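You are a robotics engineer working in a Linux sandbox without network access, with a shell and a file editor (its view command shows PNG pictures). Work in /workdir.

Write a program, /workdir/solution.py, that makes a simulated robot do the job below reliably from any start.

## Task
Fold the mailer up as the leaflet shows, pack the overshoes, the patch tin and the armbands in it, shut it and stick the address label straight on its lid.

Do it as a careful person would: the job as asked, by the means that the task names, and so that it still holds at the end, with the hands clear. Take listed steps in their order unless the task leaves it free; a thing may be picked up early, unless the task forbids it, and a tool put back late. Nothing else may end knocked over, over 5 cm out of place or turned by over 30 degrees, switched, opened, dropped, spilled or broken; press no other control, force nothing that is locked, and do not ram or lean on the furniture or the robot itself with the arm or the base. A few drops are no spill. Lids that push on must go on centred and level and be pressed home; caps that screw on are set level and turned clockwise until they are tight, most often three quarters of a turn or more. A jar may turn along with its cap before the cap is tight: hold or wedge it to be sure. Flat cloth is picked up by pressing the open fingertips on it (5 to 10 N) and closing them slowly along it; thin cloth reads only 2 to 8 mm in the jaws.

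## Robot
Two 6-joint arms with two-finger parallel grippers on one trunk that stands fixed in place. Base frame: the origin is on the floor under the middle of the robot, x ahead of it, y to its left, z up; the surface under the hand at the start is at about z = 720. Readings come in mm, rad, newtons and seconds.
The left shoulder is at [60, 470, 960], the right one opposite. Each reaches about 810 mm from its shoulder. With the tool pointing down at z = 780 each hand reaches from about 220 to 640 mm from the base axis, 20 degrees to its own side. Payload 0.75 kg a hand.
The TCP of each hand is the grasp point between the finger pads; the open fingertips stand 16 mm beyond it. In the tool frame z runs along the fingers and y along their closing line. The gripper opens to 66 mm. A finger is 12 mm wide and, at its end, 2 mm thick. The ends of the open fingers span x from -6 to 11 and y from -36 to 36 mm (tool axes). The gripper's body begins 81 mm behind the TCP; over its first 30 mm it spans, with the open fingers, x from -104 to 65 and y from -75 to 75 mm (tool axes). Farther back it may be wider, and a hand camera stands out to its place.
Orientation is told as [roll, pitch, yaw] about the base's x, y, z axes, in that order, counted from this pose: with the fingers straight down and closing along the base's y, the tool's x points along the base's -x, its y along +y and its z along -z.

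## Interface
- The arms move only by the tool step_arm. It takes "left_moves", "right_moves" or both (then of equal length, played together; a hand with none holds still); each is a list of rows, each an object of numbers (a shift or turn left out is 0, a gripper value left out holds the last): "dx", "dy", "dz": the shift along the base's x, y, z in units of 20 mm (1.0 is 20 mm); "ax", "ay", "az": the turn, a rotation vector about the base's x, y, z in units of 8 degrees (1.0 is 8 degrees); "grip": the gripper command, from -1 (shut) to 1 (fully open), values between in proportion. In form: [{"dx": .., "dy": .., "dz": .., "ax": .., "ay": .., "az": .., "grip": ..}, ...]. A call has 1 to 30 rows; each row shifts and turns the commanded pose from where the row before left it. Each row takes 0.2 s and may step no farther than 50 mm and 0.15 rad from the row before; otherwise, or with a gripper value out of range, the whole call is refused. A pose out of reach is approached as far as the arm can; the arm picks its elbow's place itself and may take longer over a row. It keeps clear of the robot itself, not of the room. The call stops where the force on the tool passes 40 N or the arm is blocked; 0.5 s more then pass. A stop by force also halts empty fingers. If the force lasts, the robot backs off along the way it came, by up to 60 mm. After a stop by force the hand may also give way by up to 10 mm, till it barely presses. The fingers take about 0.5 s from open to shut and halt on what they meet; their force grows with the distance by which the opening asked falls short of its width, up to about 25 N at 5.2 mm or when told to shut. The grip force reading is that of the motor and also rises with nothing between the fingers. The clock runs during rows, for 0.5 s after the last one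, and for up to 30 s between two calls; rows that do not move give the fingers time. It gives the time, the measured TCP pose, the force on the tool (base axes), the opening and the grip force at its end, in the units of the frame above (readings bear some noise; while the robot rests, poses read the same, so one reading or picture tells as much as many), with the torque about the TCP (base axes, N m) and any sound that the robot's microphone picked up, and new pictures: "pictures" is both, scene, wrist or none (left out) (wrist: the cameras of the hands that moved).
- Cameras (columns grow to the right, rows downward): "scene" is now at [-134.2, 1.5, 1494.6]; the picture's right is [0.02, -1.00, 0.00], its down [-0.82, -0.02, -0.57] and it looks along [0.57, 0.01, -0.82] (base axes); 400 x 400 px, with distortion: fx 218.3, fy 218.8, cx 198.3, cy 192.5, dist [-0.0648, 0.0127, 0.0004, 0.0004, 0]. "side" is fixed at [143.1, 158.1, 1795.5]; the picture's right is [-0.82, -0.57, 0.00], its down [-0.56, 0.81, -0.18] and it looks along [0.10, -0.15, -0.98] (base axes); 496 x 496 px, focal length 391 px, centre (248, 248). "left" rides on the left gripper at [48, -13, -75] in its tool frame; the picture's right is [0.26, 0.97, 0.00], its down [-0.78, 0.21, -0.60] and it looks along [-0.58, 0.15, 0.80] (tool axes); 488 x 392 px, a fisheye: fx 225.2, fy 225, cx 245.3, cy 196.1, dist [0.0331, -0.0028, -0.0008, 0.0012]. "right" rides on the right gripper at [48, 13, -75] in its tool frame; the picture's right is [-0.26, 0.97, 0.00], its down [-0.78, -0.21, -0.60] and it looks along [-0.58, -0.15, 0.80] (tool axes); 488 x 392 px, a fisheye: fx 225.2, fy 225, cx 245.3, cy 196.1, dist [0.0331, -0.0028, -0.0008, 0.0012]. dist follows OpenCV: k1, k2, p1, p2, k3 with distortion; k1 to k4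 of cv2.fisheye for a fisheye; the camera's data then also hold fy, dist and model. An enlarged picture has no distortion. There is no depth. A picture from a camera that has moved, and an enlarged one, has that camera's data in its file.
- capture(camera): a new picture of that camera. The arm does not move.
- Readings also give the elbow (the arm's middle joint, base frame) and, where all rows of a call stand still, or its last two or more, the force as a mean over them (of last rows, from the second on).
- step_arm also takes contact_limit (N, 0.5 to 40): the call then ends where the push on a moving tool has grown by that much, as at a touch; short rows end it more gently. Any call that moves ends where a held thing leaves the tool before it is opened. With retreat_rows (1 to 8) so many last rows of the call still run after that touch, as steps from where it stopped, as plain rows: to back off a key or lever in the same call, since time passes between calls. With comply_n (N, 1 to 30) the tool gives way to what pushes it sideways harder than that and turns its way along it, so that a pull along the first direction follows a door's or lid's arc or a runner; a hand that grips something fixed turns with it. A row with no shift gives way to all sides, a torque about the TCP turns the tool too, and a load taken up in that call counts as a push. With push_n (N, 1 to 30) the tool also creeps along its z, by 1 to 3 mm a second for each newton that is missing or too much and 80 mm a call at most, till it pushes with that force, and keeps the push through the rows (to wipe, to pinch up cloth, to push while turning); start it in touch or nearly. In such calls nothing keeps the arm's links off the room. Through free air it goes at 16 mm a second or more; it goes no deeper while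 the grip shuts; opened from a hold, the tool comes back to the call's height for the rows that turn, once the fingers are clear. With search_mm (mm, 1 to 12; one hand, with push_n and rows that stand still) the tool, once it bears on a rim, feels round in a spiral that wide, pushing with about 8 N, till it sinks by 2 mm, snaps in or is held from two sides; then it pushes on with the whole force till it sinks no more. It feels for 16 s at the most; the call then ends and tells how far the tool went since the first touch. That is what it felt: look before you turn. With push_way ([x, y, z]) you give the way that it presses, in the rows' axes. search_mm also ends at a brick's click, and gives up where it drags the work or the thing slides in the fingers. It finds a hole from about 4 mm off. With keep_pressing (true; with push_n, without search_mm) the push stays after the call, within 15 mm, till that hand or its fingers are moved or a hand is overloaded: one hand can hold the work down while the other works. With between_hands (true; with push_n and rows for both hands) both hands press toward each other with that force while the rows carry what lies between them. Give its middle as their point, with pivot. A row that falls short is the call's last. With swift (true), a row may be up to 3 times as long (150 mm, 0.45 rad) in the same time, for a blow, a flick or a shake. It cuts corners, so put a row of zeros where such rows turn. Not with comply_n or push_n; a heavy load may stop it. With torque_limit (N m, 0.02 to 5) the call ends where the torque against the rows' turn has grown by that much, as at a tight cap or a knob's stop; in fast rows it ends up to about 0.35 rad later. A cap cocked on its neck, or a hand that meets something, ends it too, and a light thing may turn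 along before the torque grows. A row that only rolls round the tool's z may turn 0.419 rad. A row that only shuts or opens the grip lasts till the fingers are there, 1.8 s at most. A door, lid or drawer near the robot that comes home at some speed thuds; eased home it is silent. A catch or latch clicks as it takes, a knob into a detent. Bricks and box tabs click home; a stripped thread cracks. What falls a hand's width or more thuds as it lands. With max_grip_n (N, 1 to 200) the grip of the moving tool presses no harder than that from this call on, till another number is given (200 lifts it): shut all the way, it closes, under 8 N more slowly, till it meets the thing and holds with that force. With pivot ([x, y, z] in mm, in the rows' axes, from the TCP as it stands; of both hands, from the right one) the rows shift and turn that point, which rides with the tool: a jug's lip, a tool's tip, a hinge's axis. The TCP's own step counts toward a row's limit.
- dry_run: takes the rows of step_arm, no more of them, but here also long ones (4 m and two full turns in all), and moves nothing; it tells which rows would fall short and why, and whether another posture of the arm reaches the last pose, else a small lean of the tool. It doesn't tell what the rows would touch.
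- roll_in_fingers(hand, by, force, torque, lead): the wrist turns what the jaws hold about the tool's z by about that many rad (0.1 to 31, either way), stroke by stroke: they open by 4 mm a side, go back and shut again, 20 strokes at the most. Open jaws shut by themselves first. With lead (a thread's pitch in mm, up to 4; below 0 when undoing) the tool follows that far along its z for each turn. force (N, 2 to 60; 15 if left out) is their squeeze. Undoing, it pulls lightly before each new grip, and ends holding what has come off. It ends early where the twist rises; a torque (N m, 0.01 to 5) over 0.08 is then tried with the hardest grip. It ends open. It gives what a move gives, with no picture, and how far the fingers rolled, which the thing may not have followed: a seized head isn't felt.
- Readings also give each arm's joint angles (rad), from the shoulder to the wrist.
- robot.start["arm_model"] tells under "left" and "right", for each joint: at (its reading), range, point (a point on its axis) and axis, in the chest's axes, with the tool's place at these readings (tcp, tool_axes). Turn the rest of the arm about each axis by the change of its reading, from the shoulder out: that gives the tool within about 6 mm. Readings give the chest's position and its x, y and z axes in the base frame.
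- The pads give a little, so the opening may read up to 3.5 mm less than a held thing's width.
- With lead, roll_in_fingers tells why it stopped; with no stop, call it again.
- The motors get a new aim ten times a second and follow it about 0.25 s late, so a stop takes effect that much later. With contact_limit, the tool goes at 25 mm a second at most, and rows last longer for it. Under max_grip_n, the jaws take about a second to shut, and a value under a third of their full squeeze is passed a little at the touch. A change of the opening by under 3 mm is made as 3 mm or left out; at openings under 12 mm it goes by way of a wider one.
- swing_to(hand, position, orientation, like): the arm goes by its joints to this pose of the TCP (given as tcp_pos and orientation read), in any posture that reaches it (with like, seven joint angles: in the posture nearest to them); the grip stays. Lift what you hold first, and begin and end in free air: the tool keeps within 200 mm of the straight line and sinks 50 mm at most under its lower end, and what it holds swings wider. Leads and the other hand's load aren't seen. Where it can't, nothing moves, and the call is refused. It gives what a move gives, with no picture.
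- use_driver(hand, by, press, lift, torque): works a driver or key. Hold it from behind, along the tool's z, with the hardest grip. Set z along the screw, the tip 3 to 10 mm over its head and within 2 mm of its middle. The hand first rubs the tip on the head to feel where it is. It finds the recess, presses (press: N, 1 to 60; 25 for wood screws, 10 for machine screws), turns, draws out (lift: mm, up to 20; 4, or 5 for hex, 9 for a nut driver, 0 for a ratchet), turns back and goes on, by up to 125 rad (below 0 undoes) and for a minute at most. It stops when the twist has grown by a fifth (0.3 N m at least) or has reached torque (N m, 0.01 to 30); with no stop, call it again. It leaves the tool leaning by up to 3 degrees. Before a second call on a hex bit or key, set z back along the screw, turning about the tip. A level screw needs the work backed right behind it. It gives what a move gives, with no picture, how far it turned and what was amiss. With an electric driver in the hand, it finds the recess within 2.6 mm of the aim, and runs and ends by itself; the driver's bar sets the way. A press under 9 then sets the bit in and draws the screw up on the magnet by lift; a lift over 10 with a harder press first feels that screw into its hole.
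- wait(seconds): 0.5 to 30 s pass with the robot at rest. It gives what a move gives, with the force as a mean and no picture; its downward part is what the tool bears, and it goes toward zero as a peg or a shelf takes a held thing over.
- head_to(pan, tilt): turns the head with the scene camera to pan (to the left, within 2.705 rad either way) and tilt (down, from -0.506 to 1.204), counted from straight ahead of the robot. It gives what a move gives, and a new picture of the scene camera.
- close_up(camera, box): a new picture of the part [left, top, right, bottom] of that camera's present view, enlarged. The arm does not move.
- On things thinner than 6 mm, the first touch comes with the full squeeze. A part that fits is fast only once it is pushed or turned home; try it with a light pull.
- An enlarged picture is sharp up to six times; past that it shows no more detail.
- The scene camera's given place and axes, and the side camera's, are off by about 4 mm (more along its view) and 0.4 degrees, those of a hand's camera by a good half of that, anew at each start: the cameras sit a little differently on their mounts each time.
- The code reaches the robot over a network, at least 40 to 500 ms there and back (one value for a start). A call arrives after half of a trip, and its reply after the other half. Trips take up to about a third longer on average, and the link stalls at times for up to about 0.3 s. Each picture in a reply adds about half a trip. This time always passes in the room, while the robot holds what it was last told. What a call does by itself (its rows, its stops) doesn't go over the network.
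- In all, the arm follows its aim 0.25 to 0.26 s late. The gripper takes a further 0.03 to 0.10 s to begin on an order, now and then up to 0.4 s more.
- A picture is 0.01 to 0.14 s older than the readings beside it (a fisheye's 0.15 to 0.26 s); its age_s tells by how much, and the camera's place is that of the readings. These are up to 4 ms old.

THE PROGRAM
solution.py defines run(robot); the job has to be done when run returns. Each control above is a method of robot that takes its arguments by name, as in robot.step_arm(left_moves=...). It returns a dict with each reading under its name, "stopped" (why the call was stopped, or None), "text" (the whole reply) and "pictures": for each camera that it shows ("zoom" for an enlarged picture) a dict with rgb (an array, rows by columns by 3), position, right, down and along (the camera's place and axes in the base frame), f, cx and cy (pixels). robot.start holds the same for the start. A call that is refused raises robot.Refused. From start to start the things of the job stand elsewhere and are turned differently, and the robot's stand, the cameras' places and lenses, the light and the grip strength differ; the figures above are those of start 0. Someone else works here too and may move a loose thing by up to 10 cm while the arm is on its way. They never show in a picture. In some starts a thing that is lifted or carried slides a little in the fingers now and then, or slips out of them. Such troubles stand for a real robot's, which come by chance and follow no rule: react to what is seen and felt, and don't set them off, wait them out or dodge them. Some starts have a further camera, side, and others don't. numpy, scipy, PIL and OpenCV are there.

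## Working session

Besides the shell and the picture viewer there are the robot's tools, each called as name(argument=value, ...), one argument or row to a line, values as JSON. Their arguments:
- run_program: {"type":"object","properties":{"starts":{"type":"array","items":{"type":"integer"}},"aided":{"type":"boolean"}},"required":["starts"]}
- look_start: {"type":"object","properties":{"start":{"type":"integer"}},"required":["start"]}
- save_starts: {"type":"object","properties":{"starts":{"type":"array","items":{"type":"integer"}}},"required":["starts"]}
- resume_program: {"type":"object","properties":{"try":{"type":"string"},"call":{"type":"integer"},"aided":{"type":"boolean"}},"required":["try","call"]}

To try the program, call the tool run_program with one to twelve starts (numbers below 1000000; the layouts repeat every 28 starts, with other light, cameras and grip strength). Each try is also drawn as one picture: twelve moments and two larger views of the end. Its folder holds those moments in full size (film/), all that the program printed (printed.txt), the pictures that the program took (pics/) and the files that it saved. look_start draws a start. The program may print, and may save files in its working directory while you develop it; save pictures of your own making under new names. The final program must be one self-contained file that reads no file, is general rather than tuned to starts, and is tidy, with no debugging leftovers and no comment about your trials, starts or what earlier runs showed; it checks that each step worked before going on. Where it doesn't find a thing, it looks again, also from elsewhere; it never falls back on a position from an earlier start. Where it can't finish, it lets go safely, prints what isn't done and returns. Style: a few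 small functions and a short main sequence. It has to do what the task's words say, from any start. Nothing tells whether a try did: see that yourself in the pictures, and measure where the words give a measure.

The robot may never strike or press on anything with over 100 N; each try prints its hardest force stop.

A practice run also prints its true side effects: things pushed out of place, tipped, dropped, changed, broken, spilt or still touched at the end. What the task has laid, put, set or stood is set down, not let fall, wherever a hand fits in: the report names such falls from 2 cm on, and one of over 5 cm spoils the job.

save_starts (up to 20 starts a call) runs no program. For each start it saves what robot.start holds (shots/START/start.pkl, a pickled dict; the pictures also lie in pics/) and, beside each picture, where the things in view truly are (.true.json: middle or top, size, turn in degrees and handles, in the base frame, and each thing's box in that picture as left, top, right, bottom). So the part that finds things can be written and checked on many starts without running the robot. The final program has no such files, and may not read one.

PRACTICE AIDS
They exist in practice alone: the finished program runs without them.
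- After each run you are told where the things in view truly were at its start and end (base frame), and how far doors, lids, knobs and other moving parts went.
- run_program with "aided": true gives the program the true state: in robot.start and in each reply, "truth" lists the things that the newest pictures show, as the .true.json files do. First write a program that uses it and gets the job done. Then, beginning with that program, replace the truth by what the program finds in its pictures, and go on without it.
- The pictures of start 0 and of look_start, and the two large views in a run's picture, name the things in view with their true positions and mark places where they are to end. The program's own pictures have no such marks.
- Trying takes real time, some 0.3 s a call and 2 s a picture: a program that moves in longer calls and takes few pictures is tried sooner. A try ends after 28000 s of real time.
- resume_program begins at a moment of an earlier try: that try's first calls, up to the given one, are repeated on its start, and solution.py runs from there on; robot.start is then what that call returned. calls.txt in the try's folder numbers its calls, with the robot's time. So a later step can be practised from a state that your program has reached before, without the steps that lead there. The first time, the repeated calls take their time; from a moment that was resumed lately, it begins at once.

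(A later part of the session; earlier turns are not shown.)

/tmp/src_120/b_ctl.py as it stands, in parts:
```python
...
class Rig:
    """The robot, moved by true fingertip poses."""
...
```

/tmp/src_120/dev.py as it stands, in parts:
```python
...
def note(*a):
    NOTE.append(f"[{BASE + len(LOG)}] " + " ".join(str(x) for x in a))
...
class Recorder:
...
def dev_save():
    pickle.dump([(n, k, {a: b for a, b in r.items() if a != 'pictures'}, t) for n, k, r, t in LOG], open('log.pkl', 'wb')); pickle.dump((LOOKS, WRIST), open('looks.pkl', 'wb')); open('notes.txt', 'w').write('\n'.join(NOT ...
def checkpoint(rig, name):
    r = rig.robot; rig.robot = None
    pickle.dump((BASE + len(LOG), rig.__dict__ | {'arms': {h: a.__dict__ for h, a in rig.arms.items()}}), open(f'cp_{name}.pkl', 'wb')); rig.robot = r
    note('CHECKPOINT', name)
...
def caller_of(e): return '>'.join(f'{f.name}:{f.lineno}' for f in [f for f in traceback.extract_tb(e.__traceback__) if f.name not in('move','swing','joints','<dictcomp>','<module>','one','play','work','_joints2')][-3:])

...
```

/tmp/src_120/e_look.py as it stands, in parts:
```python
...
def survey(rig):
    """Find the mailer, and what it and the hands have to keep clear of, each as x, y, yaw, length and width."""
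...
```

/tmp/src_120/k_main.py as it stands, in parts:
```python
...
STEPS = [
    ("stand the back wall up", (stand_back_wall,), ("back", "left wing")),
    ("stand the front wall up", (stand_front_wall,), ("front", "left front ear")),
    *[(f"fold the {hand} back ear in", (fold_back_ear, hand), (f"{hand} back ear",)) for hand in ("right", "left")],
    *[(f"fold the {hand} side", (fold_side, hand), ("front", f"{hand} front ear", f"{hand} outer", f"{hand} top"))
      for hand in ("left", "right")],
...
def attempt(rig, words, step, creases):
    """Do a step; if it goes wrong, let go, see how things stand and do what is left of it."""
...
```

```bash
cd /workdir && cat src/dev.py; cat src/full.txt; cat tools/mk.sh; cat tools/ed.py; cat tools/calls.py; ls runs/120_start2039 | head -20
```

```text
# ---------------------------------------------------------------- development harness
import pickle, time, traceback, os, copy
np.set_printoptions(precision=1, suppress=True, linewidth=200)
LOG = []; NOTE = []
def note(*a):
    NOTE.append(f"[{BASE + len(LOG)}] " + " ".join(str(x) for x in a))
BASE = 0
class Recorder:
    def __init__(s, robot):
        global AIDED; AIDED = 'truth' in robot.start
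        s._r = robot; s.start = robot.start; s.Refused = robot.Refused
    def __getattr__(s, name):
        def f(**kw):
            t = time.time(); r = getattr(s._r, name)(**kw)
            LOG.append((name, kw, r, time.time() - t))
            extra = [l for l in r['text'].split('\n') if not l.startswith(('left_', 'right_', 'time', 'chest', 'head', 'left joints', 'right joints', 'taken', 'truth', 'stops so far')) and 'of its own' not in l]
            if extra: note('  TEXT', [e[:75] for e in extra])
            return r
        return f
def dev_save():
    pickle.dump([(n, k, {a: b for a, b in r.items() if a != 'pictures'}, t) for n, k, r, t in LOG], open('log.pkl', 'wb')); pickle.dump((LOOKS, WRIST), open('looks.pkl', 'wb')); open('notes.txt', 'w').write('\n'.join(NOTE) + '\n')
def checkpoint(rig, name):
    r = rig.robot; rig.robot = None
    pickle.dump((BASE + len(LOG), rig.__dict__ | {'arms': {h: a.__dict__ for h, a in rig.arms.items()}}), open(f'cp_{name}.pkl', 'wb')); rig.robot = r
    note('CHECKPOINT', name)
def restore(robot, run, name):
    global BASE
    BASE, d = pickle.load(open(f'/workdir/runs/{run}/cp_{name}.pkl', 'rb'))
    rig = Rig.__new__(Rig); rig.clicks = 0; rig.taken = {}; rig.found = {}; rig.gains = {}; rig.tray = vec(390, 15, -90); rig.__dict__.update(d); rig.robot = robot
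    for h, a in d['arms'].items():
        arm = Arm.__new__(Arm); arm.bent = np.zeros(6); arm.sure = False; arm.__dict__.update(a); rig.arms[h] = arm
    return rig
def dbg(rig, point, half=130, cam='side', tag=''):
    """debug picture; also notes the truth"""
    if cam == 'side':
        pic = rig.side; u, v = project(pic, point); w = max(42, pic['f'] * half / ((point - pic['position']) @ pic['along']))
        u, v = np.clip([u, v], w, 496 - w)
        r = rig.call('close_up', camera='side', box=[int(u - w), int(v - w), int(u + w), int(v + w)])
    else:
        scene_zoom(rig, point, half); r = LOG[-1][2]
    note(tag, truth_line(r))
    return r
def truth_line(r):
    T = r.get('truth') or []
    sh = lambda n: ''.join(w[0].upper() if w in ('left', 'right') else w[:2] for w in n.split()[1:])
    return ' '.join([f"{sh(t['name'])}={t['now']:.0f}" for t in T if 'now' in t and abs(t['now']) > 0.6] + [f"{t['name']}@{t['centre']},{t['yaw']},{t.get('tilt')}" for t in T if t['name'] == 'mailer'])
def true_state(rig, tag=None, half=150, given=None):
    """box pose (calibrated frame) and hinge angles from the truth of a side zoom"""
    r = {'truth': given} if given else dbg(rig, vec(*rig.blank[:2], 760), half, tag=tag or '')
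    if given: note(tag, truth_line(r))
    T = {t['name']: t for t in r['truth']}
    piv = {'mailer': (0, 0), 'mailer front wall': (0, -54), 'mailer back wall': (0, 54), 'mailer left outer wall': (-93.3, 0), 'mailer right outer wall': (93.3, 0)}
    have = [n for n in piv if n in T]
    if 'mailer' in T:
        m = T['mailer']
        f = lambda x: np.r_[np.concatenate([(rot_z(np.radians(x[2]))[:2, :2] @ piv[n] + x[:2] - np.array(T[n].get('pivot', T[n]['centre'])[:2])) for n in have]), x[2] - m['yaw']]
        x = least_squares(f, np.r_[m['centre'][:2], m['yaw']]).x
        if not hasattr(rig, 'true_off'): rig.true_off = rig.blank - x; note('true_off', rig.true_off)
        rig.blank = x + rig.true_off
    rig.true_things = getattr(rig, 'true_things', {}) | {t[0]: t for t in true_things(r['truth'])}
    rig.true = getattr(rig, 'true', {}) | {TRUE_NAMES[n[7:]]: t['now'] for n, t in T.items() if 'now' in t}
    return rig.true
TRUE_NAMES = {'front wall': 'front', 'back wall': 'back', 'lid': 'lid', 'tuck flap': 'flap'}
for _h in SIDE:
    for _a, _b in (('front ear',) * 2, ('back ear',) * 2, ('lid wing', 'wing'), ('outer wall', 'outer'), ('wall top', 'top'), ('inner wall', 'inner')):
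        TRUE_NAMES[f'{_h} {_a}'] = f'{_h} {_b}'
PARTS = {'rail': ((-26, -75, -127), (19, 75, -95)), 'd405': ((-112, -23, -152), (-58, 23, -100)), 'mount': ((-58, -15, -166), (-24, 15, -116)),
         'fish': ((33, -24, -104), (61, 24, -80)), 'stalk': ((16, -21, -126), (56, 21, -101)), 'motor': ((-32, -37, -186), (24, 37, -127)), 'wrist': ((-38, -36, -250), (30, 36, -186))}
def _surf(lo, hi, d=12):
    g = np.stack(np.meshgrid(*[np.linspace(a, b, max(2, int((b - a) / d) + 1)) for a, b in zip(lo, hi)], indexing='ij'), -1).reshape(-1, 3)
    return g[((g == lo) | (g == hi)).any(1)]
PART_PTS = {k: _surf(*v) for k, v in PARTS.items()}
def finger_pts(gap, s):
    out = []
    for d in list(np.arange(0, 71, 3.5)) + [82, 95]:
        e = min(d, 68)
        for x in np.linspace(-4.85 - .36 * e, 4.85 + .2 * e, 4):
            for y in (min(.1 * d, 7), 2.5 + .42 * e): out.append((x, s * (gap / 2 + y), -d))
    return np.array(out)
def box_dist(P, lo, hi):
    q = np.abs(P - (np.array(lo) + hi) / 2) - (np.array(hi) - lo) / 2
    return np.linalg.norm(np.maximum(q, 0), axis=-1) + np.minimum(q.max(-1), 0)
def poly_dist(P, poly):
    A = np.array(poly, float); B = np.roll(A, -1, 0); d = B - A
    w = P[:, None, :2] - A; t = np.clip((w * d).sum(-1) / (d * d).sum(-1), 0, 1)
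    e = np.linalg.norm(w - t[..., None] * d, axis=-1).min(1)
    cross = ((A[:, 1] > P[:, None, 1]) != (B[:, 1] > P[:, None, 1])) & (P[:, None, 0] < A[:, 0] + w[..., 1] * d[:, 0] / (d[:, 1] + 1e-9))
    return np.hypot(np.where(cross.sum(1) % 2, 0, e), np.maximum(np.abs(P[:, 2]) - 1.5, 0))
def clearances(poses, gaps, qs=None, panels=None, things=(), fingers=False, only=None, far=30):
    """poses: hand -> fingertip pose. Returns sorted list of (distance, what)"""
    out = []; W = {}
    for h, (p, R) in poses.items():
        W[h] = {k: v @ R.T + p for k, v in PART_PTS.items()}
        W[h]['finger'] = np.vstack([finger_pts(gaps[h], s) for s in (1, -1)]) @ R.T + p
        if qs and qs.get(h) is not None:
            pts = chain(h, qs[h])[2]; d = unit(pts[3] - pts[2]); a = unit(np.cross(d, [0, 0, 1])); b = np.cross(d, a)
            W[h]['fore'] = np.array([pts[2] + t * (pts[3] - pts[2]) + 36 * (i * a + j * b) for t in np.linspace(0, 1, 16) for i, j in ((1, 0), (-1, 0), (0, 1), (0, -1), (.8, .8), (-.8, .8), (.8, -.8), (-.8, -.8))])
    pc = {n: (p + R @ vec(*np.mean(PANELS[n][3], 0), 0), np.linalg.norm(np.array(PANELS[n][3]) - np.mean(PANELS[n][3], 0), axis=1).max()) for n, (p, R) in (panels or {}).items()}
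    for h in (only or poses):
        for k, P in W[h].items():
            m = P.mean(0); rad = np.linalg.norm(P - m, axis=1).max() + far
            if k != 'finger': out.append((P[:, 2].min() - TABLE, f'{h} {k}-table'))
            if m[0] - rad < 182 and m[2] - rad < 835: out.append((box_dist(P, (-400, -700, 773), (182, 700, 835)).min(), f'{h} {k}-deck'))
            if m[0] + rad > 575: out.append((np.maximum(np.maximum((575 - P[:, 0]) * .875 + (P[:, 2] - 720) * .485, P[:, 2] - 995), np.abs(P[:, 1] - 40) - 290).min(), f'{h} {k}-leaflet'))
            for n, c, size, yaw in things:
                if P[:, 2].min() < c[2] + size[2] / 2 + far and np.linalg.norm(m - c) < rad + np.linalg.norm(size) / 2:
                    out.append((box_dist((P - c) @ rot_z(np.radians(yaw)), -np.array(size) / 2, np.array(size) / 2).min(), f'{h} {k}-{n}'))
            if panels and (fingers or k != 'finger'):
                for n, (p, R) in panels.items():
                    if np.linalg.norm(m - pc[n][0]) < rad + pc[n][1]:
                        L = (P - p) @ R; L = L[np.abs(L[:, 2]) < far + 2]
                        if len(L): out.append((poly_dist(L, PANELS[n][3]).min(), f'{h} {k}-{n}'))
            for o, (p, R) in poses.items():
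                if o != h and np.linalg.norm(m - p + 125 * R[:, 2]) < rad + 135:
                    L = (P - p) @ R
                    for k2, (lo, hi) in PARTS.items(): out.append((box_dist(L, lo, hi).min(), f'{h} {k}-{o} {k2}'))
    if len(poses) == 2 and np.linalg.norm(poses['left'][0] - poses['right'][0]) < 200:
        out.append((np.linalg.norm(W['left']['finger'][::3, None] - W['right']['finger'][None, ::3], axis=-1).min(), 'finger-finger'))
    return sorted(out)
def true_things(T):
    out = []
    for t in T:
        if t['name'] in ('overshoes', 'patch tin', 'armbands', 'small order board', 'label feeder'): out.append((t['name'], np.array(t['centre']), t['size'], t['yaw']))
    return out
FINGERS = True
def caller():
    import sys
    f = sys._getframe(2); st = []; sw = f.f_code.co_name == 'swing'
    while f:
        if f.f_code.co_name not in ('_checked', 'move', 'swing', 'run', '<module>', 'settle', 'one', 'f') and 'sol' in f.f_code.co_filename: st.append(f'{f.f_code.co_name}:{f.f_lineno}')
        f = f.f_back
    return '<'.join(st[:2]) + (' swing' if sw else '')
_play = Rig.play
def _checked(self, full, jaws={}):
    worst = {}; who = caller(); paths = {h: [q for q, _ in P] for h, P in full.items()}
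    n = len(next(iter(paths.values())))
    for k in sorted(set(list(range(0, n, 2)) + [n - 1])):
        qs = {h: paths[h][k] if h in paths else a.q for h, a in self.arms.items()}
        for d, w in clearances({h: a.pose(qs[h]) for h, a in self.arms.items()}, {h: a.opening + (jaws.get(h, a.opening) - a.opening) * k / n for h, a in self.arms.items()}, qs, panels=panel_poses(place_of(*self.blank), self.angles) if hasattr(self,'angles') and self.blank is not None else None, things=list(getattr(self, 'true_things', {}).values()), only=list(paths), far=8, fingers=who.endswith('swing'))[:3]:
            if d < 6 and not ('finger-' in w and w.split('-')[1] in ('overshoes', 'patch tin', 'armbands', 'small order board')): worst[w] = min(worst.get(w, 99), round(d))
    for h, P in paths.items():
        m = min(abs(q[4]) for q in P)
        if m < 0.15: worst[h + ' q5'] = round(float(m), 2)
    if worst: note('  CLEAR', who, {k.replace('right','R').replace('left','L'): v for k, v in worst.items()})
    return _play(self, full, jaws)
if globals().get("CHECK", False): Rig.play = _checked
def where(rig, hand, finger=0):
    a = rig.arms[hand]; p, R = a.pose(); at, B = place_of(*rig.blank)
    return B.T @ (p + R[:, 1] * SIDE[hand] * finger * a.gap / 2 - at) * [SIDE[hand], 1, 1]
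AIDED = False; WRIST = []; LOOKS = []; REP = True
def true_now(r):
    T = {t['name']: t for t in r.get('truth') or []}
    return T, {TRUE_NAMES[n[7:]]: t['now'] for n, t in T.items() if 'now' in t}
def rep(rig, tag, hand=None, finger=0, half=230):
    if hand: note(tag, where(rig, hand, finger), rig.arms[hand].force, round(rig.arms[hand].gap, 1))
    if AIDED and REP: scene_zoom(rig, vec(*rig.blank[:2], 770), 260); note('     ', truth_line(LOG[-1][2]))
def seen(rig, last, doubt, unsure):
    r = LOG[-1][2]; T, A = true_now(r); off = ''
    if 'mailer' in T:
        m = np.r_[T['mailer']['centre'][:2], T['mailer']['yaw']]
        if not hasattr(rig, 'true_off'): rig.true_off = rig.blank - m
        off = (rig.blank - m - rig.true_off).round()
        note('      ', truth_line(r))
    names = list(unsure) + [k for k in (('lid', 'flap') if is_tray(rig) else ('back', 'front')) if k not in unsure and (is_tray(rig) or rig.angles.get(k, 0) > 5)]
    note('SEE', caller().split('<')[-1].split(':')[0], rig.blank.round(), 'moved', (rig.blank - last).round(), 'err', off, 'doubt', round(doubt), *[f"{k}:{rig.angles[k]:.0f}/{A.get(k, '')}" for k in names])
    pic = nudged(r['pictures']['zoom'], rig.scene_error)
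    LOOKS.append(dict(call=BASE + len(LOG), where=caller(), pic=pic, last=last, blank=rig.blank.copy(), angles=dict(rig.angles), true=A, unsure=unsure, doubt=doubt, off=off))

_joints = Arm.joints
def _joints2(self, pose, near=None):
    q = _joints(self, pose, near); e = np.degrees(apart(self.pose(q), pose)[1])
    if e > 6 and not (NOTE and 'leant' in NOTE[-1]): note('  CLEAR', caller(), {self.hand[0].upper() + ' leant': -round(e)})
    return q
Arm.joints = _joints2

def label_truth(rig, tag):
    if not AIDED: return
    scene_zoom(rig,vec(*rig.arms['right'].pose()[0][:2],790) if 'pe' in str(tag) or 'pin' in str(tag) else vec(*rig.blank[:2],790),100); r=LOG[-1][2]
    note(tag,[(t['centre'],t['yaw'],t['tilt'],t.get('foot_top_z')) for t in r.get('truth') or [] if t['name']=='address label'],truth_line(r))
def caller_of(e): return '>'.join(f'{f.name}:{f.lineno}' for f in [f for f in traceback.extract_tb(e.__traceback__) if f.name not in('move','swing','joints','<dictcomp>','<module>','one','play','work','_joints2')][-3:])

def go_on(robot, run, name, first, last=None):
    """resume: steps first..last (1-based) from a checkpoint"""
    rig = restore(Recorder(robot), run, name)
    try:
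        for k in range(first - 1, last or len(STEPS)):
            attempt(rig, *STEPS[k]); checkpoint(rig, f's{k + 1}')
        print('DONE')
    except Exception as e: print(caller_of(e), repr(e)[:150]); note(traceback.format_exc())
    finally: dev_save()
def run(robot):
    try: main(Recorder(robot))
    finally: dev_save()
cd /workdir; cat src/[a-z]_*.py src/dev.py src/exp.py > solution.py; python3 -c "import ast;ast.parse(open('solution.py').read())"
def sub(f,*pairs):
    p=f'/workdir/src/{f}.py'; s=open(p).read()
    for a,b in zip(pairs[::2],pairs[1::2]):
        assert s.count(a)==1,(f,a,s.count(a)); s=s.replace(a,b)
    open(p,'w').write(s)
def cut(f,a,b,new):
    p=f'/workdir/src/{f}.py'; s=open(p).read(); i=s.index(a); j=s.index(b,i+1) if b else len(s)
    open(p,'w').write(s[:i]+new+s[j:])
"""calls.py RUN a b hand : readings of calls a..b"""
import pickle,sys,numpy as np,re
np.set_printoptions(precision=1,suppress=True,linewidth=200)
d='/workdir/runs/'+sys.argv[1]; L=pickle.load(open(d+'/log.pkl','rb')); a,b=int(sys.argv[2]),int(sys.argv[3])
base=int(sys.argv[5]) if len(sys.argv)>5 else 0
for k in range(a,b+1):
    n,kw,r,t=L[k-1-base]; h=sys.argv[4]
    if h+'_force' in r: print(k,n,{x[0]:len(v) for x,v in kw.items() if 'moves' in x},np.array(r[h+'_tcp_pos']),np.array(r[h+'_force']),np.array2string(np.delete(r[h+'_joint angles'],2),precision=2),r[h+'_opening'],*[l[:260] for l in r['text'].split('\n') if 'reach' in l or l.startswith('stopped')])
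calls.txt
film
film.png
pics
printed.txt
solution.py
```

```bash
cd /workdir && sed -n '/^# -----.*/,$p' src/d_box.py | sed -n '/^def footprint/,$p'; sed -n '/^def spot/,/^def footprint/p' src/d_box.py | head -120
```

```text
def footprint(rig):
    """Points round the mailer's panels where these are near the table."""
    poses = panel_poses(place_of(0, 0, 0, 0), rig.angles)
    points = np.vstack([put(rim(np.array(PANELS[name][3], float), 10.0), pose)[0] for name, pose in poses.items()])
    return points[points[:, 2] < 25, :2]


def route(rig, goal):
    """Places along which the mailer can be slid to a goal with most room."""
    def through(by):
        return np.vstack([np.linspace(rig.blank, by, 5)[1:], np.linspace(by, goal, 5)[1:]])

    def worth(by):
        return np.mean([min(room(rig, place, outline), 15) for place in through(by)]) - 0.01 * np.abs(by - middle).sum()

    middle, outline = (rig.blank + goal) / 2, footprint(rig)
    return through(max((vec(middle[0] + x, middle[1] + y, yaw) for x in range(-30, 31, 15) for y in range(-45, 46, 15)
                        for yaw in (rig.blank[2], middle[2], goal[2])), key=worth))


def taken_along(rig, pose, places):
    """The poses of a hand that goes with the mailer to these places."""
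    at, B = place_of(*rig.blank)
    return [(p + R @ B.T @ (pose[0] - at), R @ B.T @ pose[1]) for p, R in (place_of(*place) for place in places)]


def drag(rig, goal):
    """Slide the flat mailer to a place with the shut fingertips of both hands."""
    def tips():
        at, B = place_of(*rig.blank)
        return {hand: (at + B @ vec(*firm_point(rig, hand), 3), tool(0, 0, -90 * s)) for hand, s in SIDE.items()}

    rig.grip(left=0, right=0)
    approach(rig, lambda: {hand: shifted(pose, vec(0, 0, 100)) for hand, pose in tips().items()})
    start, places = tips(), route(rig, goal)
    note('route', goal, [round(room(rig, place, footprint(rig))) for place in places])
    ways = {hand: [(p, start[hand][1]) for p, _ in taken_along(rig, start[hand], places)] for hand in SIDE}
    press(rig, 5, **start)
    first = {hand: rig.arms[hand].pose()[0] - start[hand][0] for hand in SIDE}
    rig.move(step=8, free=False, **{hand: [pressing(pose, 5) for pose in way] for hand, way in ways.items()})
    for _ in range(2):
        lag = {hand: (way[-1][0] + first[hand] - rig.arms[hand].pose()[0]) * [1, 1, 0] for hand, way in ways.items()}
        if max(np.linalg.norm(d) for d in lag.values()) > 3:
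            rig.move(step=5, free=False, **{hand: pressing(shifted(rig.arms[hand].goal, lag[hand]), 5) for hand in SIDE})
    rig.move(step=10, **{hand: [shifted(rig.arms[hand].pose(), vec(0, 0, z)) for z in (3, 100)] for hand in SIDE})
    rig.blank = np.array(goal, float)


def lift(rig, hand, height=40.0):
    """Raise a hand straight up from where it is."""
    rig.move(step=10, **{hand: shifted(rig.arms[hand].pose(), vec(0, 0, height))})


def pry(rig, name, v, upto):
    """Raise a flat wing or ear of the left half by pushing on its edge, while the right hand holds the card and pushes back."""
    crease, edge = PANELS[name][3][0][0], min(u for u, _ in PANELS[name][3])
    arm, held = rig.arms["left"], rig.arms["right"].goal

    def at(d, z):
        return spot(rig, "left", (d - crease, v, z), (90, 12, 0), -1)

    def squeeze(step, *way):
        rig.move(step, False, left=[pushing(pose, share * push) for pose, share in way],
                 right=[pushing(held, load(held) - 0.6 * share * push) for _, share in way])

    for _ in range(5):
        if rig.angle(name) > 12:
            break
        radius = crease - edge
        push = 11 * unit((held[0] - at(radius, 0)[0]) * [1, 1, 0])
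        rig.move(left=[at(radius + 7, 30), at(radius + 7, 6)])
        unloaded, start = arm.gap, at(radius - 1, 0)
        rig.move(step=3, free=False, left=[pressing(at(radius + 7, 0), 1.2), pressing(start, 1.2), pushing(start, 0.3 * push - [0, 0, 1.2])])
        for share in (1, 1.15, 1.3, 1.45):
            squeeze(3, (start, share))
            if arm.gap - unloaded > 1.8:
                break
        note('push', where(rig, 'left', -1), round(arm.gap - unloaded, 1), share)
        squeeze(2, *[(at(*arc(radius - 1, angle, 1.5)), share) for angle in (5, 10, 15)])
        note('15', where(rig, 'left', -1), round(arm.gap - unloaded, 1))
        squeeze(4, *[(at(*arc(radius - 1, angle, 2)), part * share) for angle, part in zip(np.linspace(22, upto, 4), (0.8, 0.65, 0.5, 0.4))])
        rep(rig,'pried','left',-1)
        squeeze(8, *[(at(*arc(radius + 10, angle)), 0) for angle in (upto - 8, 25)], (at(radius + 25, 50), 0))
        look(rig, name)
    need(rig, name, 12)


def pinch(rig, hand, what, thickness=2.0):
    """Shut a hand, and make sure that it has card between its fingers."""
    rig.grip(**{hand: 0})
    if not 0.45 * thickness < rig.arms[hand].gap < thickness + 4:
        raise Trouble(f"the {hand} hand has missed the {what}")
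def spot(rig, hand, point, aim, finger=0, opening=None):
    """Fingertip pose at a point of the mailer, told as for the right hand and mirrored for the left.

    aim is as for tool(), with the lid's direction as azimuth 0; finger (1 or -1) puts that finger's inner edge there."""
    s, (at, B) = SIDE[hand], place_of(*rig.blank)
    R = aim if np.ndim(aim) == 2 else tool(*aim)
    R = rot_z(np.radians(rig.blank[2] + 90)) @ (R if s == 1 else MIRROR @ R @ MIRROR)
    opening = rig.arms[hand].opening if opening is None else opening
    return at + B @ (vec(*point) * [s, 1, 1]) - R[:, 1] * s * finger * opening / 2, R


def arc(radius, angle, behind=0.0):
    """Distance from a crease and height of a point on a panel that has been raised by an angle."""
    a = np.radians(angle)
    return radius * np.cos(a) + behind * np.sin(a), MID + radius * np.sin(a) - behind * np.cos(a)


def on_panel(name, angles, u, v, w=0.0):
    """Point of a right-hand panel in the mailer's frame, and the panel's turn in the axes of an aim."""
    p, R = panel_poses(place_of(0, 0, 0, 0), angles)[name]
    return p + R @ vec(u, v, w), rot_z(-np.pi / 2) @ R @ rot_z(np.pi / 2)


def shifted(pose, by):
    return pose[0] + by, pose[1]


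def pushing(pose, force):
    return pose[0], pose[1], force


def pressing(pose, newtons):
    return pushing(pose, vec(0, 0, -newtons))


def touching(rig, hand, u, v, aim):
    """Pose of shut fingertips that rest on the flat card."""
    p, R = spot(rig, hand, (u, v, 3), aim)
    return p + [0, 0, 5 * abs(R[2, 0]) + 2.5 * abs(R[2, 1])], R


def press(rig, newtons, **poses):
    """Come down on these poses from above and press."""
    rig.move(**{hand: [shifted(pose, vec(0, 0, z)) for z in (22, 5)] for hand, pose in poses.items()})
    rig.move(step=6, free=False, **{hand: [pressing(pose, 2), pressing(pose, newtons)] for hand, pose in poses.items()})


def backed(pose, mm):
    return shifted(pose, -mm * pose[1][:, 2])


def leave(rig, hand, back=0.0, up=0.0):
    """Draw a hand back along its fingers and upward, and take it aside."""
    rig.move(step=15, **{hand: shifted(backed(rig.arms[hand].pose(), back), vec(0, 0, up))})
    rig.swing(**{hand: spot(rig, hand, (265, -40, 200), (0, 0, 60))})


def hold(rig, hand, u, v, aim, newtons=12.0):
    """Press the card to the table with shut fingertips."""
    rig.grip(**{hand: 0})
    approach(rig, lambda: {hand: shifted(backed(touching(rig, hand, u, v, aim), 50), vec(0, 0, 70))})
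    press(rig, newtons, **{hand: touching(rig, hand, u, v, aim)})


def room(rig, place, outline, things=None):
    """How far an outline at a place stays from things, each told as x, y, yaw, length and width."""
    at, B = place_of(*place)
    points = outline @ B[:2, :2].T + at[:2]
    gaps = []
    for x, y, yaw, length, width in things or rig.obstacles.values():
        off = np.abs((points - [x, y]) @ rot_z(np.radians(yaw))[:2, :2]) - [length / 2, width / 2]
        gaps.append((np.linalg.norm(np.maximum(off, 0), axis=1) + np.minimum(off.max(1), 0)).min())
    return min(gaps)


def best_place(rig, wish, reach, outline, turns=6, far=70, also=()):
    """The place near a wished one that leaves an outline most room."""
    def worth(place):
        off, gap = np.abs(place - wish), room(rig, place, outline, [*rig.obstacles.values(), *also])
        return np.interp(gap, (-200, 10, 25), (-200, 10, 15)) - off @ [0.15, 0.04, 0.4] - 0.35 * max(0, abs(place[1]) - far)
    return max((wish + [x, y, yaw] for x in range(reach[0], reach[1] + 1, 8) for y in range(-160, 200, 4)
                for yaw in range(-turns, turns + 1, 3)), key=worth)


def firm_point(rig, hand):
    """A point of the flat blank on a hand's own side, well away from its cuts."""
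    def depth(point):
        return min(14, max(cv2.pointPolygonTest(np.float32(panel[3]), tuple(point), True) for panel in PANELS.values()))
    B = place_of(*rig.blank)[1]
    return max(((B.T @ vec(x, -y * SIDE[hand], 0))[:2] for y in (105, 115, 90, 125, 80) for x in (75, 85, 95, 65)), key=depth)


def footprint(rig):
```

```bash
cd /workdir && cat src/k_main.py; sed -n 1,200p src/a_kin.py | head -110
```

```text
# ---------------------------------------------------------------- the job

# the steps in their order: what each does, its function with its arguments, and the creases that it moves
STEPS = [
    ("stand the back wall up", (stand_back_wall,), ("back", "left wing")),
    ("stand the front wall up", (stand_front_wall,), ("front", "left front ear")),
    *[(f"fold the {hand} back ear in", (fold_back_ear, hand), (f"{hand} back ear",)) for hand in ("right", "left")],
    *[(f"fold the {hand} side", (fold_side, hand), ("front", f"{hand} front ear", f"{hand} outer", f"{hand} top"))
      for hand in ("left", "right")],
    *[(f"pack the {name}", (pack, name), ()) for name in GOODS],
    *[(f"fold the {hand} wing in", (fold_lid_side, hand), ("flap", f"{hand} wing")) for hand in ("left", "right")],
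    ("shut the lid", (shut_lid,), ()),
    ("take the label", (take_label,), ()),
    ("lay the label on the lid", (lay_label,), ()),
    ("press the label on", (rub_label,), ()),
    ("see that the lid stays shut", (keep_shut,), ()),
    ("see that the label is straight", (check_label,), ())]


def withdraw(rig):
    """Let go of the card and take both hands to rest, the more open one first."""
    for hand in sorted(SIDE, key=lambda hand: -rig.arms[hand].gap // 12):
        arm = rig.arms[hand]
        tip, axes = arm.pose()
        if tip[2] < TABLE + 180 or axes[2, 2] > -0.8:
            try:
                rig.work(**{hand: arm.pose()})
                if 0.8 < arm.gap < 60 and hand not in rig.taken:
                    rig.grip(**{hand: 66 if tip[2] < TABLE + 30 else max(36, arm.opening)})
                rig.work(step=10, **{hand: [shifted(backed(arm.pose(), back), vec(0, 0, up)) for back, up in ((35, 5), (50, 70))]})
            except Trouble:
                pass
        rig.swing(**{hand: REST[hand]})


def attempt(rig, words, step, creases):
    """Do a step; if it goes wrong, let go, see how things stand and do what is left of it."""
    for again in range(4):
        try:
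            if again:
                withdraw(rig)
                look(rig, *creases)
            return step[0](rig, *step[1:])
        except Trouble as why:
            print(f"Trying to {words}: {why}."); note('AGAIN', caller_of(why), why)
    raise Trouble("it did not work in four tries")


def give_up(rig):
    """Put back what a hand still carries, and leave the work alone."""
    try:
        withdraw(rig)
        for hand, pose in list(rig.taken.items()):
            rig.swing(**{hand: shifted(pose, vec(0, 0, 90))})
            rig.work(**{hand: shifted(pose, vec(0, 0, 2))})
            rig.grip(**{hand: 66 if hand == "left" else 20})
            del rig.taken[hand]
            withdraw(rig)
    except Trouble as why:
        print(f"Could not withdraw: {why}.")


def main(robot):
    rig, left = Rig(robot), list(STEPS)
    try:
        survey(rig); checkpoint(rig, 'survey')
        while left:
            attempt(rig, *left[0])
            left.pop(0); checkpoint(rig, f's{len(STEPS) - len(left)}')
        withdraw(rig)
        print("The mailer is folded, packed, shut and labelled.")
    except Exception as why:
        note(traceback.format_exc())
        give_up(rig)
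        print(f"Stopped: {why}. Not done: " + "; ".join(words for words, _, _ in left) + ".")
import cv2
import numpy as np
from scipy.ndimage import binary_fill_holes, map_coordinates
from scipy.optimize import least_squares
from scipy.spatial.transform import Rotation

# ---------------------------------------------------------------- kinematics

SIDE = {"right": 1, "left": -1}
DOWN = np.diag([-1.0, 1.0, -1.0])                       # tool axes with the fingers straight down
FLANGE = np.array([[0, 0, 1], [0, 1, 0], [-1, 0, 0.0]])  # tool axes in the last link's axes
TIP = np.array([3.8, 0.0, 16.0])                        # middle of the fingers' ends, from the TCP
HAND = 199.7                                            # wrist to TCP
LIMITS = np.array([[-3.0, -1.75, 0.7, -2.93, 0.2, -2.93], [3.0, 1.18, 3.05, 2.93, 2.14, 2.93]])
FRICTION = np.radians([0.18, 1.08, 0.56, 0.25, 0.25, 0.2])  # how far each joint trails its command
STIFFNESS = 1000.0 * np.array([130, 280, 440, 120, 150, 30])   # of the joints, N mm per rad
TABLE = 720.0


class Trouble(Exception):
    """A step could not be done."""


class CutShort(Trouble):
    """A move ended early and without a knock, so that it may be taken up again."""


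def vec(*a):
    return np.array(a, float)


def unit(v):
    return v / (np.linalg.norm(v, axis=-1, keepdims=True) + 1e-12)


def rot_x(a):
    c, s = np.cos(a), np.sin(a)
    return np.array([[1, 0, 0], [0, c, -s], [0, s, c]])


def rot_y(a):
    c, s = np.cos(a), np.sin(a)
    return np.array([[c, 0, s], [0, 1, 0], [-s, 0, c]])


def rot_z(a):
    c, s = np.cos(a), np.sin(a)
    return np.array([[c, -s, 0], [s, c, 0], [0, 0, 1]])


def turn(w):
    return cv2.Rodrigues(np.asarray(w, float))[0]


def turn_of(R):
    return Rotation.from_matrix(R).as_rotvec()


def tool(toward=0.0, lean=0.0, yaw=None):
    """Tool axes: fingers down, turned by yaw, then leant so that they point toward an azimuth (degrees)."""
    a = np.radians(toward)
    return turn(np.radians(lean) * vec(np.sin(a), -np.cos(a), 0)) @ rot_z(a if yaw is None else np.radians(yaw)) @ DOWN


def chain(hand, q):
    """TCP, tool axes, and the points and axes of the joints."""
    s = SIDE[hand]
    shoulder = vec(60, -470 * s, 960)
    waist = rot_z(s * q[0])
    elbow = shoulder + waist @ rot_y(q[1]) @ vec(60, 0, 300)
    fore = waist @ rot_y(q[1] + q[2] - np.pi / 2)
    wrist = elbow + 300 * fore[:, 0]
    rolled = fore @ rot_x(s * q[3])
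    last = rolled @ rot_y(q[4]) @ rot_x(s * q[5])
    points = np.array([shoulder, shoulder, elbow, wrist, wrist, wrist])
    axes = np.array([s * waist[:, 2], waist[:, 1], waist[:, 1], s * fore[:, 0], rolled[:, 1], s * last[:, 0]])
    return wrist + HAND * last[:, 0], last @ FLANGE, points, axes


def joints_for(hand, tcp, R, near=None):
    """Joint angles for a TCP pose, with the wrist as in 'near' or else bent forward; None if the arm is too short."""
    s = SIDE[hand]
    last = R @ FLANGE.T
    w = tcp - HAND * last[:, 0] - vec(60, -470 * s, 960)
    a, r, upper, bend = np.arctan2(w[1], w[0]), np.hypot(w[0], w[1]), np.hypot(60, 300), np.arctan2(60, 300)
    d = np.hypot(r, w[2])
    if d > upper + 299:
        return None
    q2 = np.pi / 2 - np.arctan2(w[2], r) - np.arccos((upper**2 + d * d - 300**2) / (2 * upper * d)) - bend
    q3 = np.pi - np.arccos((upper**2 + 300**2 - d * d) / (2 * upper * 300)) + bend
    M = (rot_z(a) @ rot_y(q2 + q3 - np.pi / 2)).T @ last
    both = [vec(s * a, q2, q3, s * np.arctan2(g * M[1, 0], -g * M[2, 0]), g * np.arccos(np.clip(M[0, 0], -1, 1)),
                s * np.arctan2(g * M[0, 1], g * M[0, 2])) for g in (1, -1)]
    return both[0] if near is None else min(both, key=lambda q: np.abs(q - near)[3:].sum())
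```

```bash
cd /workdir && cat > src/exp.py <<'EOF'
REP = False
def run(robot):
    rig = Rig(Recorder(robot))
    try:
        survey(rig); checkpoint(rig, 'survey')
        attempt(rig, *STEPS[0]); checkpoint(rig, 's1')
        print('dev: first step only')
    except Exception as e: print(caller_of(e), repr(e)[:150]); note(traceback.format_exc())
    finally: dev_save()
EOF
sh tools/mk.sh; grep -l "out of reach" runs/*/printed.txt | wc -l; grep -H "out of reach" runs/1[01][0-9]*/printed.txt runs/9[0-9]*/printed.txt | cut -c1-160 | tail -20
```

```text
21
```

run_program(
  starts=[2039],
  aided=true,
)

```text
start 2039: the program ran to its end; ended at 332 s after 166 calls; force stops 0; side effects: none; picture: runs/121_start2039/film.png
truly, at the start (base frame, mm): mailer middle [251.0, 26.0, 721.0], turned -105.0 degrees; overshoes middle [385.0, 550.0, 737.0], turned 101.0 degrees; mailer inside top [255.0, 25.0, 723.0], turned -105.0 degrees; patch tin middle [419.0, 456.0, 737.0], turned 17.0 degrees; armbands middle [433.0, 379.0, 737.0], turned 22.0 degrees; address label middle [367.0, -271.0, 795.0], turned -77.0 degrees; small order board middle [410.0, 469.0, 724.0], turned 17.0 degrees; mailer back wall middle [334.0, 4.0, 721.0], turned to -0.0 degrees (shut 90.0, open 0.0); mailer left back ear middle [362.0, 114.0, 721.0], turned to 0.0 degrees (shut 90.0, open 0.0); mailer left outer wall middle [284.0, 147.0, 721.0], turned to -0.0 degrees (shut 90.0, open 0.0); mailer front wall middle [169.0, 49.0, 721.0], turned to -0.0 degrees (shut 90.0, open 0.0); mailer right back ear middle [302.0, -106.0, 721.0], turned to 0.0 degrees (shut 90.0, open 0.0); mailer lid middle [415.0, -18.0, 721.0], turned to -0.0 degrees (shut 90.0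, open 0.0); mailer right outer wall middle [218.0, -94.0, 721.0], turned to -0.0 degrees (shut 90.0, open 0.0); mailer left wall top middle [293.0, 181.0, 721.0], turned to 0.0 degrees (shut 90.0, open 0.0); mailer left front ear middle [200.0, 158.0, 721.0], turned to -0.0 degrees (shut 90.0, open 0.0)
truly, at the end (base frame, mm): mailer middle [316.0, 36.0, 752.0], turned -90.0 degrees; overshoes middle [385.0, 550.0, 737.0], turned 101.0 degrees; mailer inside top [320.0, 36.0, 751.0], turned -90.0 degrees; patch tin middle [419.0, 456.0, 737.0], turned 17.0 degrees; armbands middle [433.0, 379.0, 737.0], turned 22.0 degrees; address label middle [367.0, -271.0, 795.0], turned -77.0 degrees; small order board middle [410.0, 469.0, 724.0], turned 17.0 degrees; label feeder middle [409.0, -261.0, 757.0], turned -77.0 degrees; mailer left inner wall middle [318.0, 230.0, 754.0], turned to -0.0 degrees (shut 90.0, open 0.0); mailer left wall top middle [317.0, 196.0, 754.0], turned to 0.2 degrees (shut 90.0, open 0.0); mailer left front ear middle [247.0, 150.0, 800.0], turned to 0.1 degrees (shut 90.0, open 0.0); mailer right inner wall middle [316.0, -158.0, 754.0], turned to -0.0 degrees (shut 90.0, open 0.0); mailer left outer wall middle [316.0, 161.0, 753.0], turned to 1.2 degrees (shut 90.0, open 0.0)
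truly, parts that move: mailer back wall turns from 90 (shut) to 0 (open) degrees: -0 at the start, -0.1 to 78.9 on the way, 34.1 at the end; mailer left back ear turns from 90 (shut) to 0 (open) degrees: 0 at the start, -0.3 to 0.1 on the way, -0.2 at the end; mailer left outer wall turns from 90 (shut) to 0 (open) degrees: -0 at the start, -0 to 1.2 on the way, 1.2 at the end; mailer front wall turns from 90 (shut) to 0 (open) degrees: -0 at the start, -0 to 0.1 on the way, -0 at the end; mailer right back ear turns from 90 (shut) to 0 (open) degrees: 0 at the start, -0.2 to 0.2 on the way, -0.2 at the end; mailer lid turns from 90 (shut) to 0 (open) degrees: -0 at the start, -0.1 to 2.5 on the way, 0.2 at the end; mailer right outer wall turns from 90 (shut) to 0 (open) degrees: -0 at the start, -0 to 1.7 on the way, 1.2 at the end; mailer left wall top turns from 90 (shut) to 0 (open) degrees: 0 at the start, 0 to 0.3 on the way, 0.2 at the end
Trying to stand the back wall up: the arm was stopped: out of reach.
Trying to stand the back wall up: the mailer does not look as it should.
Trying to stand the back wall up: the mailer does not look as it should.
Trying to stand the back wall up: the mailer does not look as it should.
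run:2306>attempt:2081 Trouble('it did not work in four tries')
```

```bash
cd /workdir && cut -c1-220 runs/121_start2039/notes.txt | sed -n 1,70p; python3 tools/calls.py 121_start2039 100 122 right
```

```text
[3] search [ 255.   25. -105.] 0.63614345
[53] moved in survey 0.07414459545287144
[53] calibration 14 0.62 [ 249.8   26.3 -105.4   -1.     2.9   -1.5    0.2    0.2   -0.3] 
 [-1.2 -0.1 -0.5  3.   3.  -1.2  3.6 -1.4  0.8  0.1  0.5 -0.1 -0.  -0.9  0.5 -0.1 -0.3  0. ] 
 [ 0.  -0.3  0.3  0.1 -0.8 -1.  -2.2 -1.4 -0.7 -0.1  0.1 -0.  -0.3  1.8  2.8 -0.2  0.1 -0.1]
[54] label [ 364.5 -269.5  -77.5    0.    -0. ] 0.84 1.0
[56] {'leaflet': (np.float64(640.0), np.float64(55.0), np.float64(0.0), 100, 420), 'board': (np.float64(410.0), np.float64(468.0), np.float64(18.0), 150, 270), 'label': (np.float64(364.54150995899886), np.float64(-269.53
[56] CHECKPOINT survey
[59]        mailer@[251.0, 26.0, 721.0],-105.0,0
[59] SEE approach [ 250.   27. -105.] moved [0. 0. 0.] err [0. 0. 0.] doubt 28
[59] route [302.  24. -90.] [47, 45, 38, 32, 26, 20, 15, 10]
[65]        mailer@[294.0, 24.0, 722.0],-93.0,0
[65] SEE lay_straight [293.  24. -94.] moved [-9.  0. -4.] err [ 0. -0. -0.] doubt 40
[70]        mailer@[294.0, 24.0, 722.0],-93.0,0
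[70] SEE approach [293.  24. -94.] moved [ 0.  0. -0.] err [ 0. -0. -0.] doubt 38
[73]        mailer@[294.0, 24.0, 722.0],-93.0,0
[73] SEE raise_back_wall [293.  24. -94.] moved [-0. -0. -0.] err [ 0. -0. -0.] doubt 39
[78] push [134.  179.9   0.4] 2.0 1.3
[79] 15 [125.2 178.7  11.8] 1.3
[80] pried [109.1 171.6  35.2] [-0.4  1.3 -7.4] 60.2
[82]        mailer@[291.0, 16.0, 722.0],-94.0,0
[82] SEE pry [290.  16. -94.] moved [-3. -9. -0.] err [ 0. -1.  1.] doubt 38 left wing:-0/0.0
[88] push [132.9 180.2   0.2] 2.0 1.45
[89] 15 [124.  175.5  10.6] 1.7
[90] pried [108.3 170.6  33.8] [-0.9  0.6 -7.4] 60.2
[92]        mailer@[287.0, 2.0, 722.0],-93.0,0
[92] SEE pry [286.   2. -93.] moved [ -4. -13.   1.] err [-0. -0.  0.] doubt 38 left wing:0/0.4
[98] push [130.  175.6   0.4] 1.7 1.45
[99] 15 [128.  176.    8.8] 2.0
[100] pried [110.1 171.   34.1] [-0.2  1.3 -7. ] 60.2
[102]        Lliwi=7 mailer@[286.0, -4.0, 722.0],-93.0,0
[102] SEE pry [285.  -4. -93.] moved [-1. -6.  0.] err [ 0. -0.  1.] doubt 38 left wing:7/7.4
[106] push [131.1 178.3   1.2] 2.0 1.15
[107] 15 [128.5 178.2  12.5] 1.3
[108] pried [119.3 173.7  29.4] [ 0.8  2.6 -9.5] 60.5
[110]        Lliwi=17 mailer@[286.0, -7.0, 722.0],-93.0,0
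[110] SEE pry [285.  -6. -93.] moved [-0. -3. -0.] err [-0.  0.  0.] doubt 37 left wing:17/17.3
[119]        Lliwi=18 mailer@[281.0, -13.0, 722.0],-93.0,0
[119] SEE approach [279. -12. -93.] moved [-5. -6. -1.] err [-1. -0. -0.] doubt 80
[122]        Lliwi=18 mailer@[281.0, -14.0, 721.0],-93.0,0
[122] SEE raise_back_wall [279. -13. -94.] moved [-0. -0. -0.] err [-1.  1. -0.] doubt 66
[126] up [105.6  81.6 116. ] [  9.4  -5.3 -12.7] 2.0
[128]   TEXT ['right hand out of reach, approached as far as the arm can: row 1 (row 1: th']
[128] AGAIN raise_back_wall:1268>leave:783>send:243 the arm was stopped: out of reach
[134]   TEXT ['right hand out of reach, approached as far as the arm can: row 1 (row 1: th']
[135]   TEXT ['right hand out of reach, approached as far as the arm can: row 1 (row 1: th']
[136]   TEXT ['right hand out of reach, approached as far as the arm can: row 1 (row 1: th']
[137]   TEXT ['right hand out of reach, approached as far as the arm can: row 1 (row 1: th']
[140]        mailer@[285.0, -23.0, 721.0],-93.0,0
[140] SEE attempt [284. -22. -93.] moved [  5. -10.   0.] err [-0. -0.  0.] doubt 45 back:37/ left wing:1/
[144]        Lliwi=2 bawa=38 mailer@[285.0, -23.0, 721.0],-93.0,0
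[144] SEE approach [284. -23. -93.] moved [-0. -0.  0.] err [-0. -0.  0.] doubt 41 back:37/38.2
[144] route [302.  40. -90.] [15, 23, 28, 36, 30, 26, 26, 28]
[150]        Rouwa=1 Louwa=1 mailer@[316.0, 36.0, 752.0],-90.0,34
[150] SEE lay_straight [314.  37. -91.] moved [12. -3. -1.] err [-0.  1. -0.] doubt 2035
[151]        Rouwa=1 Louwa=1 mailer@[316.0, 36.0, 752.0],-90.0,34
[151] SEE lay_straight [313.  36. -90.] moved [-2. -1.  0.] err [-2. -1. -0.] doubt 1918
[152]        Rouwa=1 Louwa=1 mailer@[316.0, 36.0, 752.0],-90.0,34
[152] SEE lay_straight [311.  36. -91.] moved [-2. -0. -0.] err [-4. -1. -0.] doubt 2026
[152] AGAIN stand_back_wall:1311>lay_straight:1230>look:1054 the mailer does not look as it should
[159]        Louwa=1 mailer@[316.0, 36.0, 752.0],-90.0,34
[159] SEE attempt [314.  37. -91.] moved [12. -3. -1.] err [-1.  0. -0.] doubt 1916 back:-3/ left wing:-4/
[160]        Louwa=1 mailer@[316.0, 36.0, 752.0],-90.0,34
[160] SEE attempt [318.  37. -90.] moved [ 4. -0.  0.] err [ 4. -0.  0.] doubt 1865 back:-4/ left wing:-8/
[161]        Louwa=1 mailer@[316.0, 36.0, 752.0],-90.0,34
[161] SEE attempt [321.  37. -91.] moved [ 3. -0. -0.] err [ 6. -0. -0.] doubt 1986 back:-5/ left wing:-6/
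[161] AGAIN attempt:2077>look:1054 the mailer does not look as it should
[164]        Louwa=1 mailer@[316.0, 36.0, 752.0],-90.0,34
[164] SEE attempt [314.  37. -91.] moved [12. -3. -1.] err [-1.  0. -0.] doubt 1906 back:-3/ left wing:-4/
[165]        Louwa=1 mailer@[316.0, 36.0, 752.0],-90.0,34
100 step_arm {'l': 8, 'r': 8} [460.8 -10.4 740.6] [-10.4 -11.4  15. ] [ 0.8   0.9   1.36  0.49  0.34 -0.81] 0.0
101 step_arm {'l': 8, 'r': 8} [460.7 -11.  740.5] [11.  15.4 11.5] [ 0.8   0.9   1.37  0.5   0.34 -0.83] 0.0
103 step_arm {'l': 4} [460.5 -11.4 740.5] [ 9.8 13.7 12.3] [ 0.8   0.9   1.37  0.5   0.34 -0.83] 0.0
104 step_arm {'l': 8} [460.5 -11.9 740.4] [ 8.7 12.7 12.4] [ 0.8   0.9   1.37  0.5   0.34 -0.83] 0.0
105 step_arm {'l': 4, 'r': 4} [460.6 -11.6 740.6] [-11.  -16.3  18.2] [ 0.8   0.9   1.37  0.48  0.35 -0.8 ] 0.0
106 step_arm {'l': 1, 'r': 1} [460.8 -11.1 740.4] [ 7.6 -0.2 16.2] [ 0.8   0.9   1.36  0.49  0.34 -0.82] 0.0
107 step_arm {'l': 9, 'r': 9} [461.  -10.4 740.5] [-10.9 -18.   17.5] [ 0.8   0.9   1.36  0.48  0.35 -0.82] 0.0
108 step_arm {'l': 8, 'r': 8} [461.2 -10.  740.4] [ 1.2  0.7 14.6] [ 0.8   0.9   1.36  0.5   0.34 -0.83] 0.0
109 step_arm {'l': 8, 'r': 8} [461.1 -11.8 740.6] [ 8.4 13.  10.7] [ 0.8   0.9   1.37  0.49  0.34 -0.82] 0.0
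111 step_arm {'l': 5} [461.  -12.3 740.6] [ 6.5 11.3 11. ] [ 0.8   0.9   1.37  0.49  0.34 -0.82] 0.0
112 step_arm {'l': 30} [460.9 -13.1 740.7] [ 3.9  6.9 11.9] [ 0.8   0.9   1.37  0.49  0.34 -0.82] 0.0
113 step_arm {'l': 8} [460.9 -13.2 740.7] [ 2.5  7.1 12.9] [ 0.8   0.9   1.37  0.49  0.34 -0.82] 0.0
114 step_arm {'l': 5} [460.9 -13.3 740.7] [ 2.5  6.6 12.8] [ 0.8   0.9   1.37  0.49  0.34 -0.82] 0.0
115 step_arm {'l': 6} [460.9 -13.5 740.7] [ 1.1  6.6 13.4] [ 0.8   0.9   1.37  0.49  0.34 -0.82] 0.0
116 step_arm {'r': 5} [460.3 -15.7 775. ] [11.5 11.2 -8.7] [ 0.8   0.82  1.39  0.39  0.41 -0.72] 0.0
117 step_arm {'r': 2} [459.9 -15.8 775.2] [13.1 12.7 -9. ] [ 0.8   0.82  1.39  0.39  0.42 -0.72] 0.0
118 step_arm {'r': 28} [271.7 -15.8 861.1] [ 5.5 15.8 -4.3] [ 1.22  0.55  1.46 -0.24  1.03  2.92] 0.0
120 step_arm {'r': 6} [270.3 -23.3 746.5] [ -5.1 -11.8   4.7] [ 1.2   0.74  1.55 -0.24  0.75  2.95] 0.0
121 step_arm {'r': 4} [269.8 -27.  737.7] [-0.5  2.9 13.2] [ 1.19  0.76  1.55 -0.22  0.76  2.92] 0.0
```

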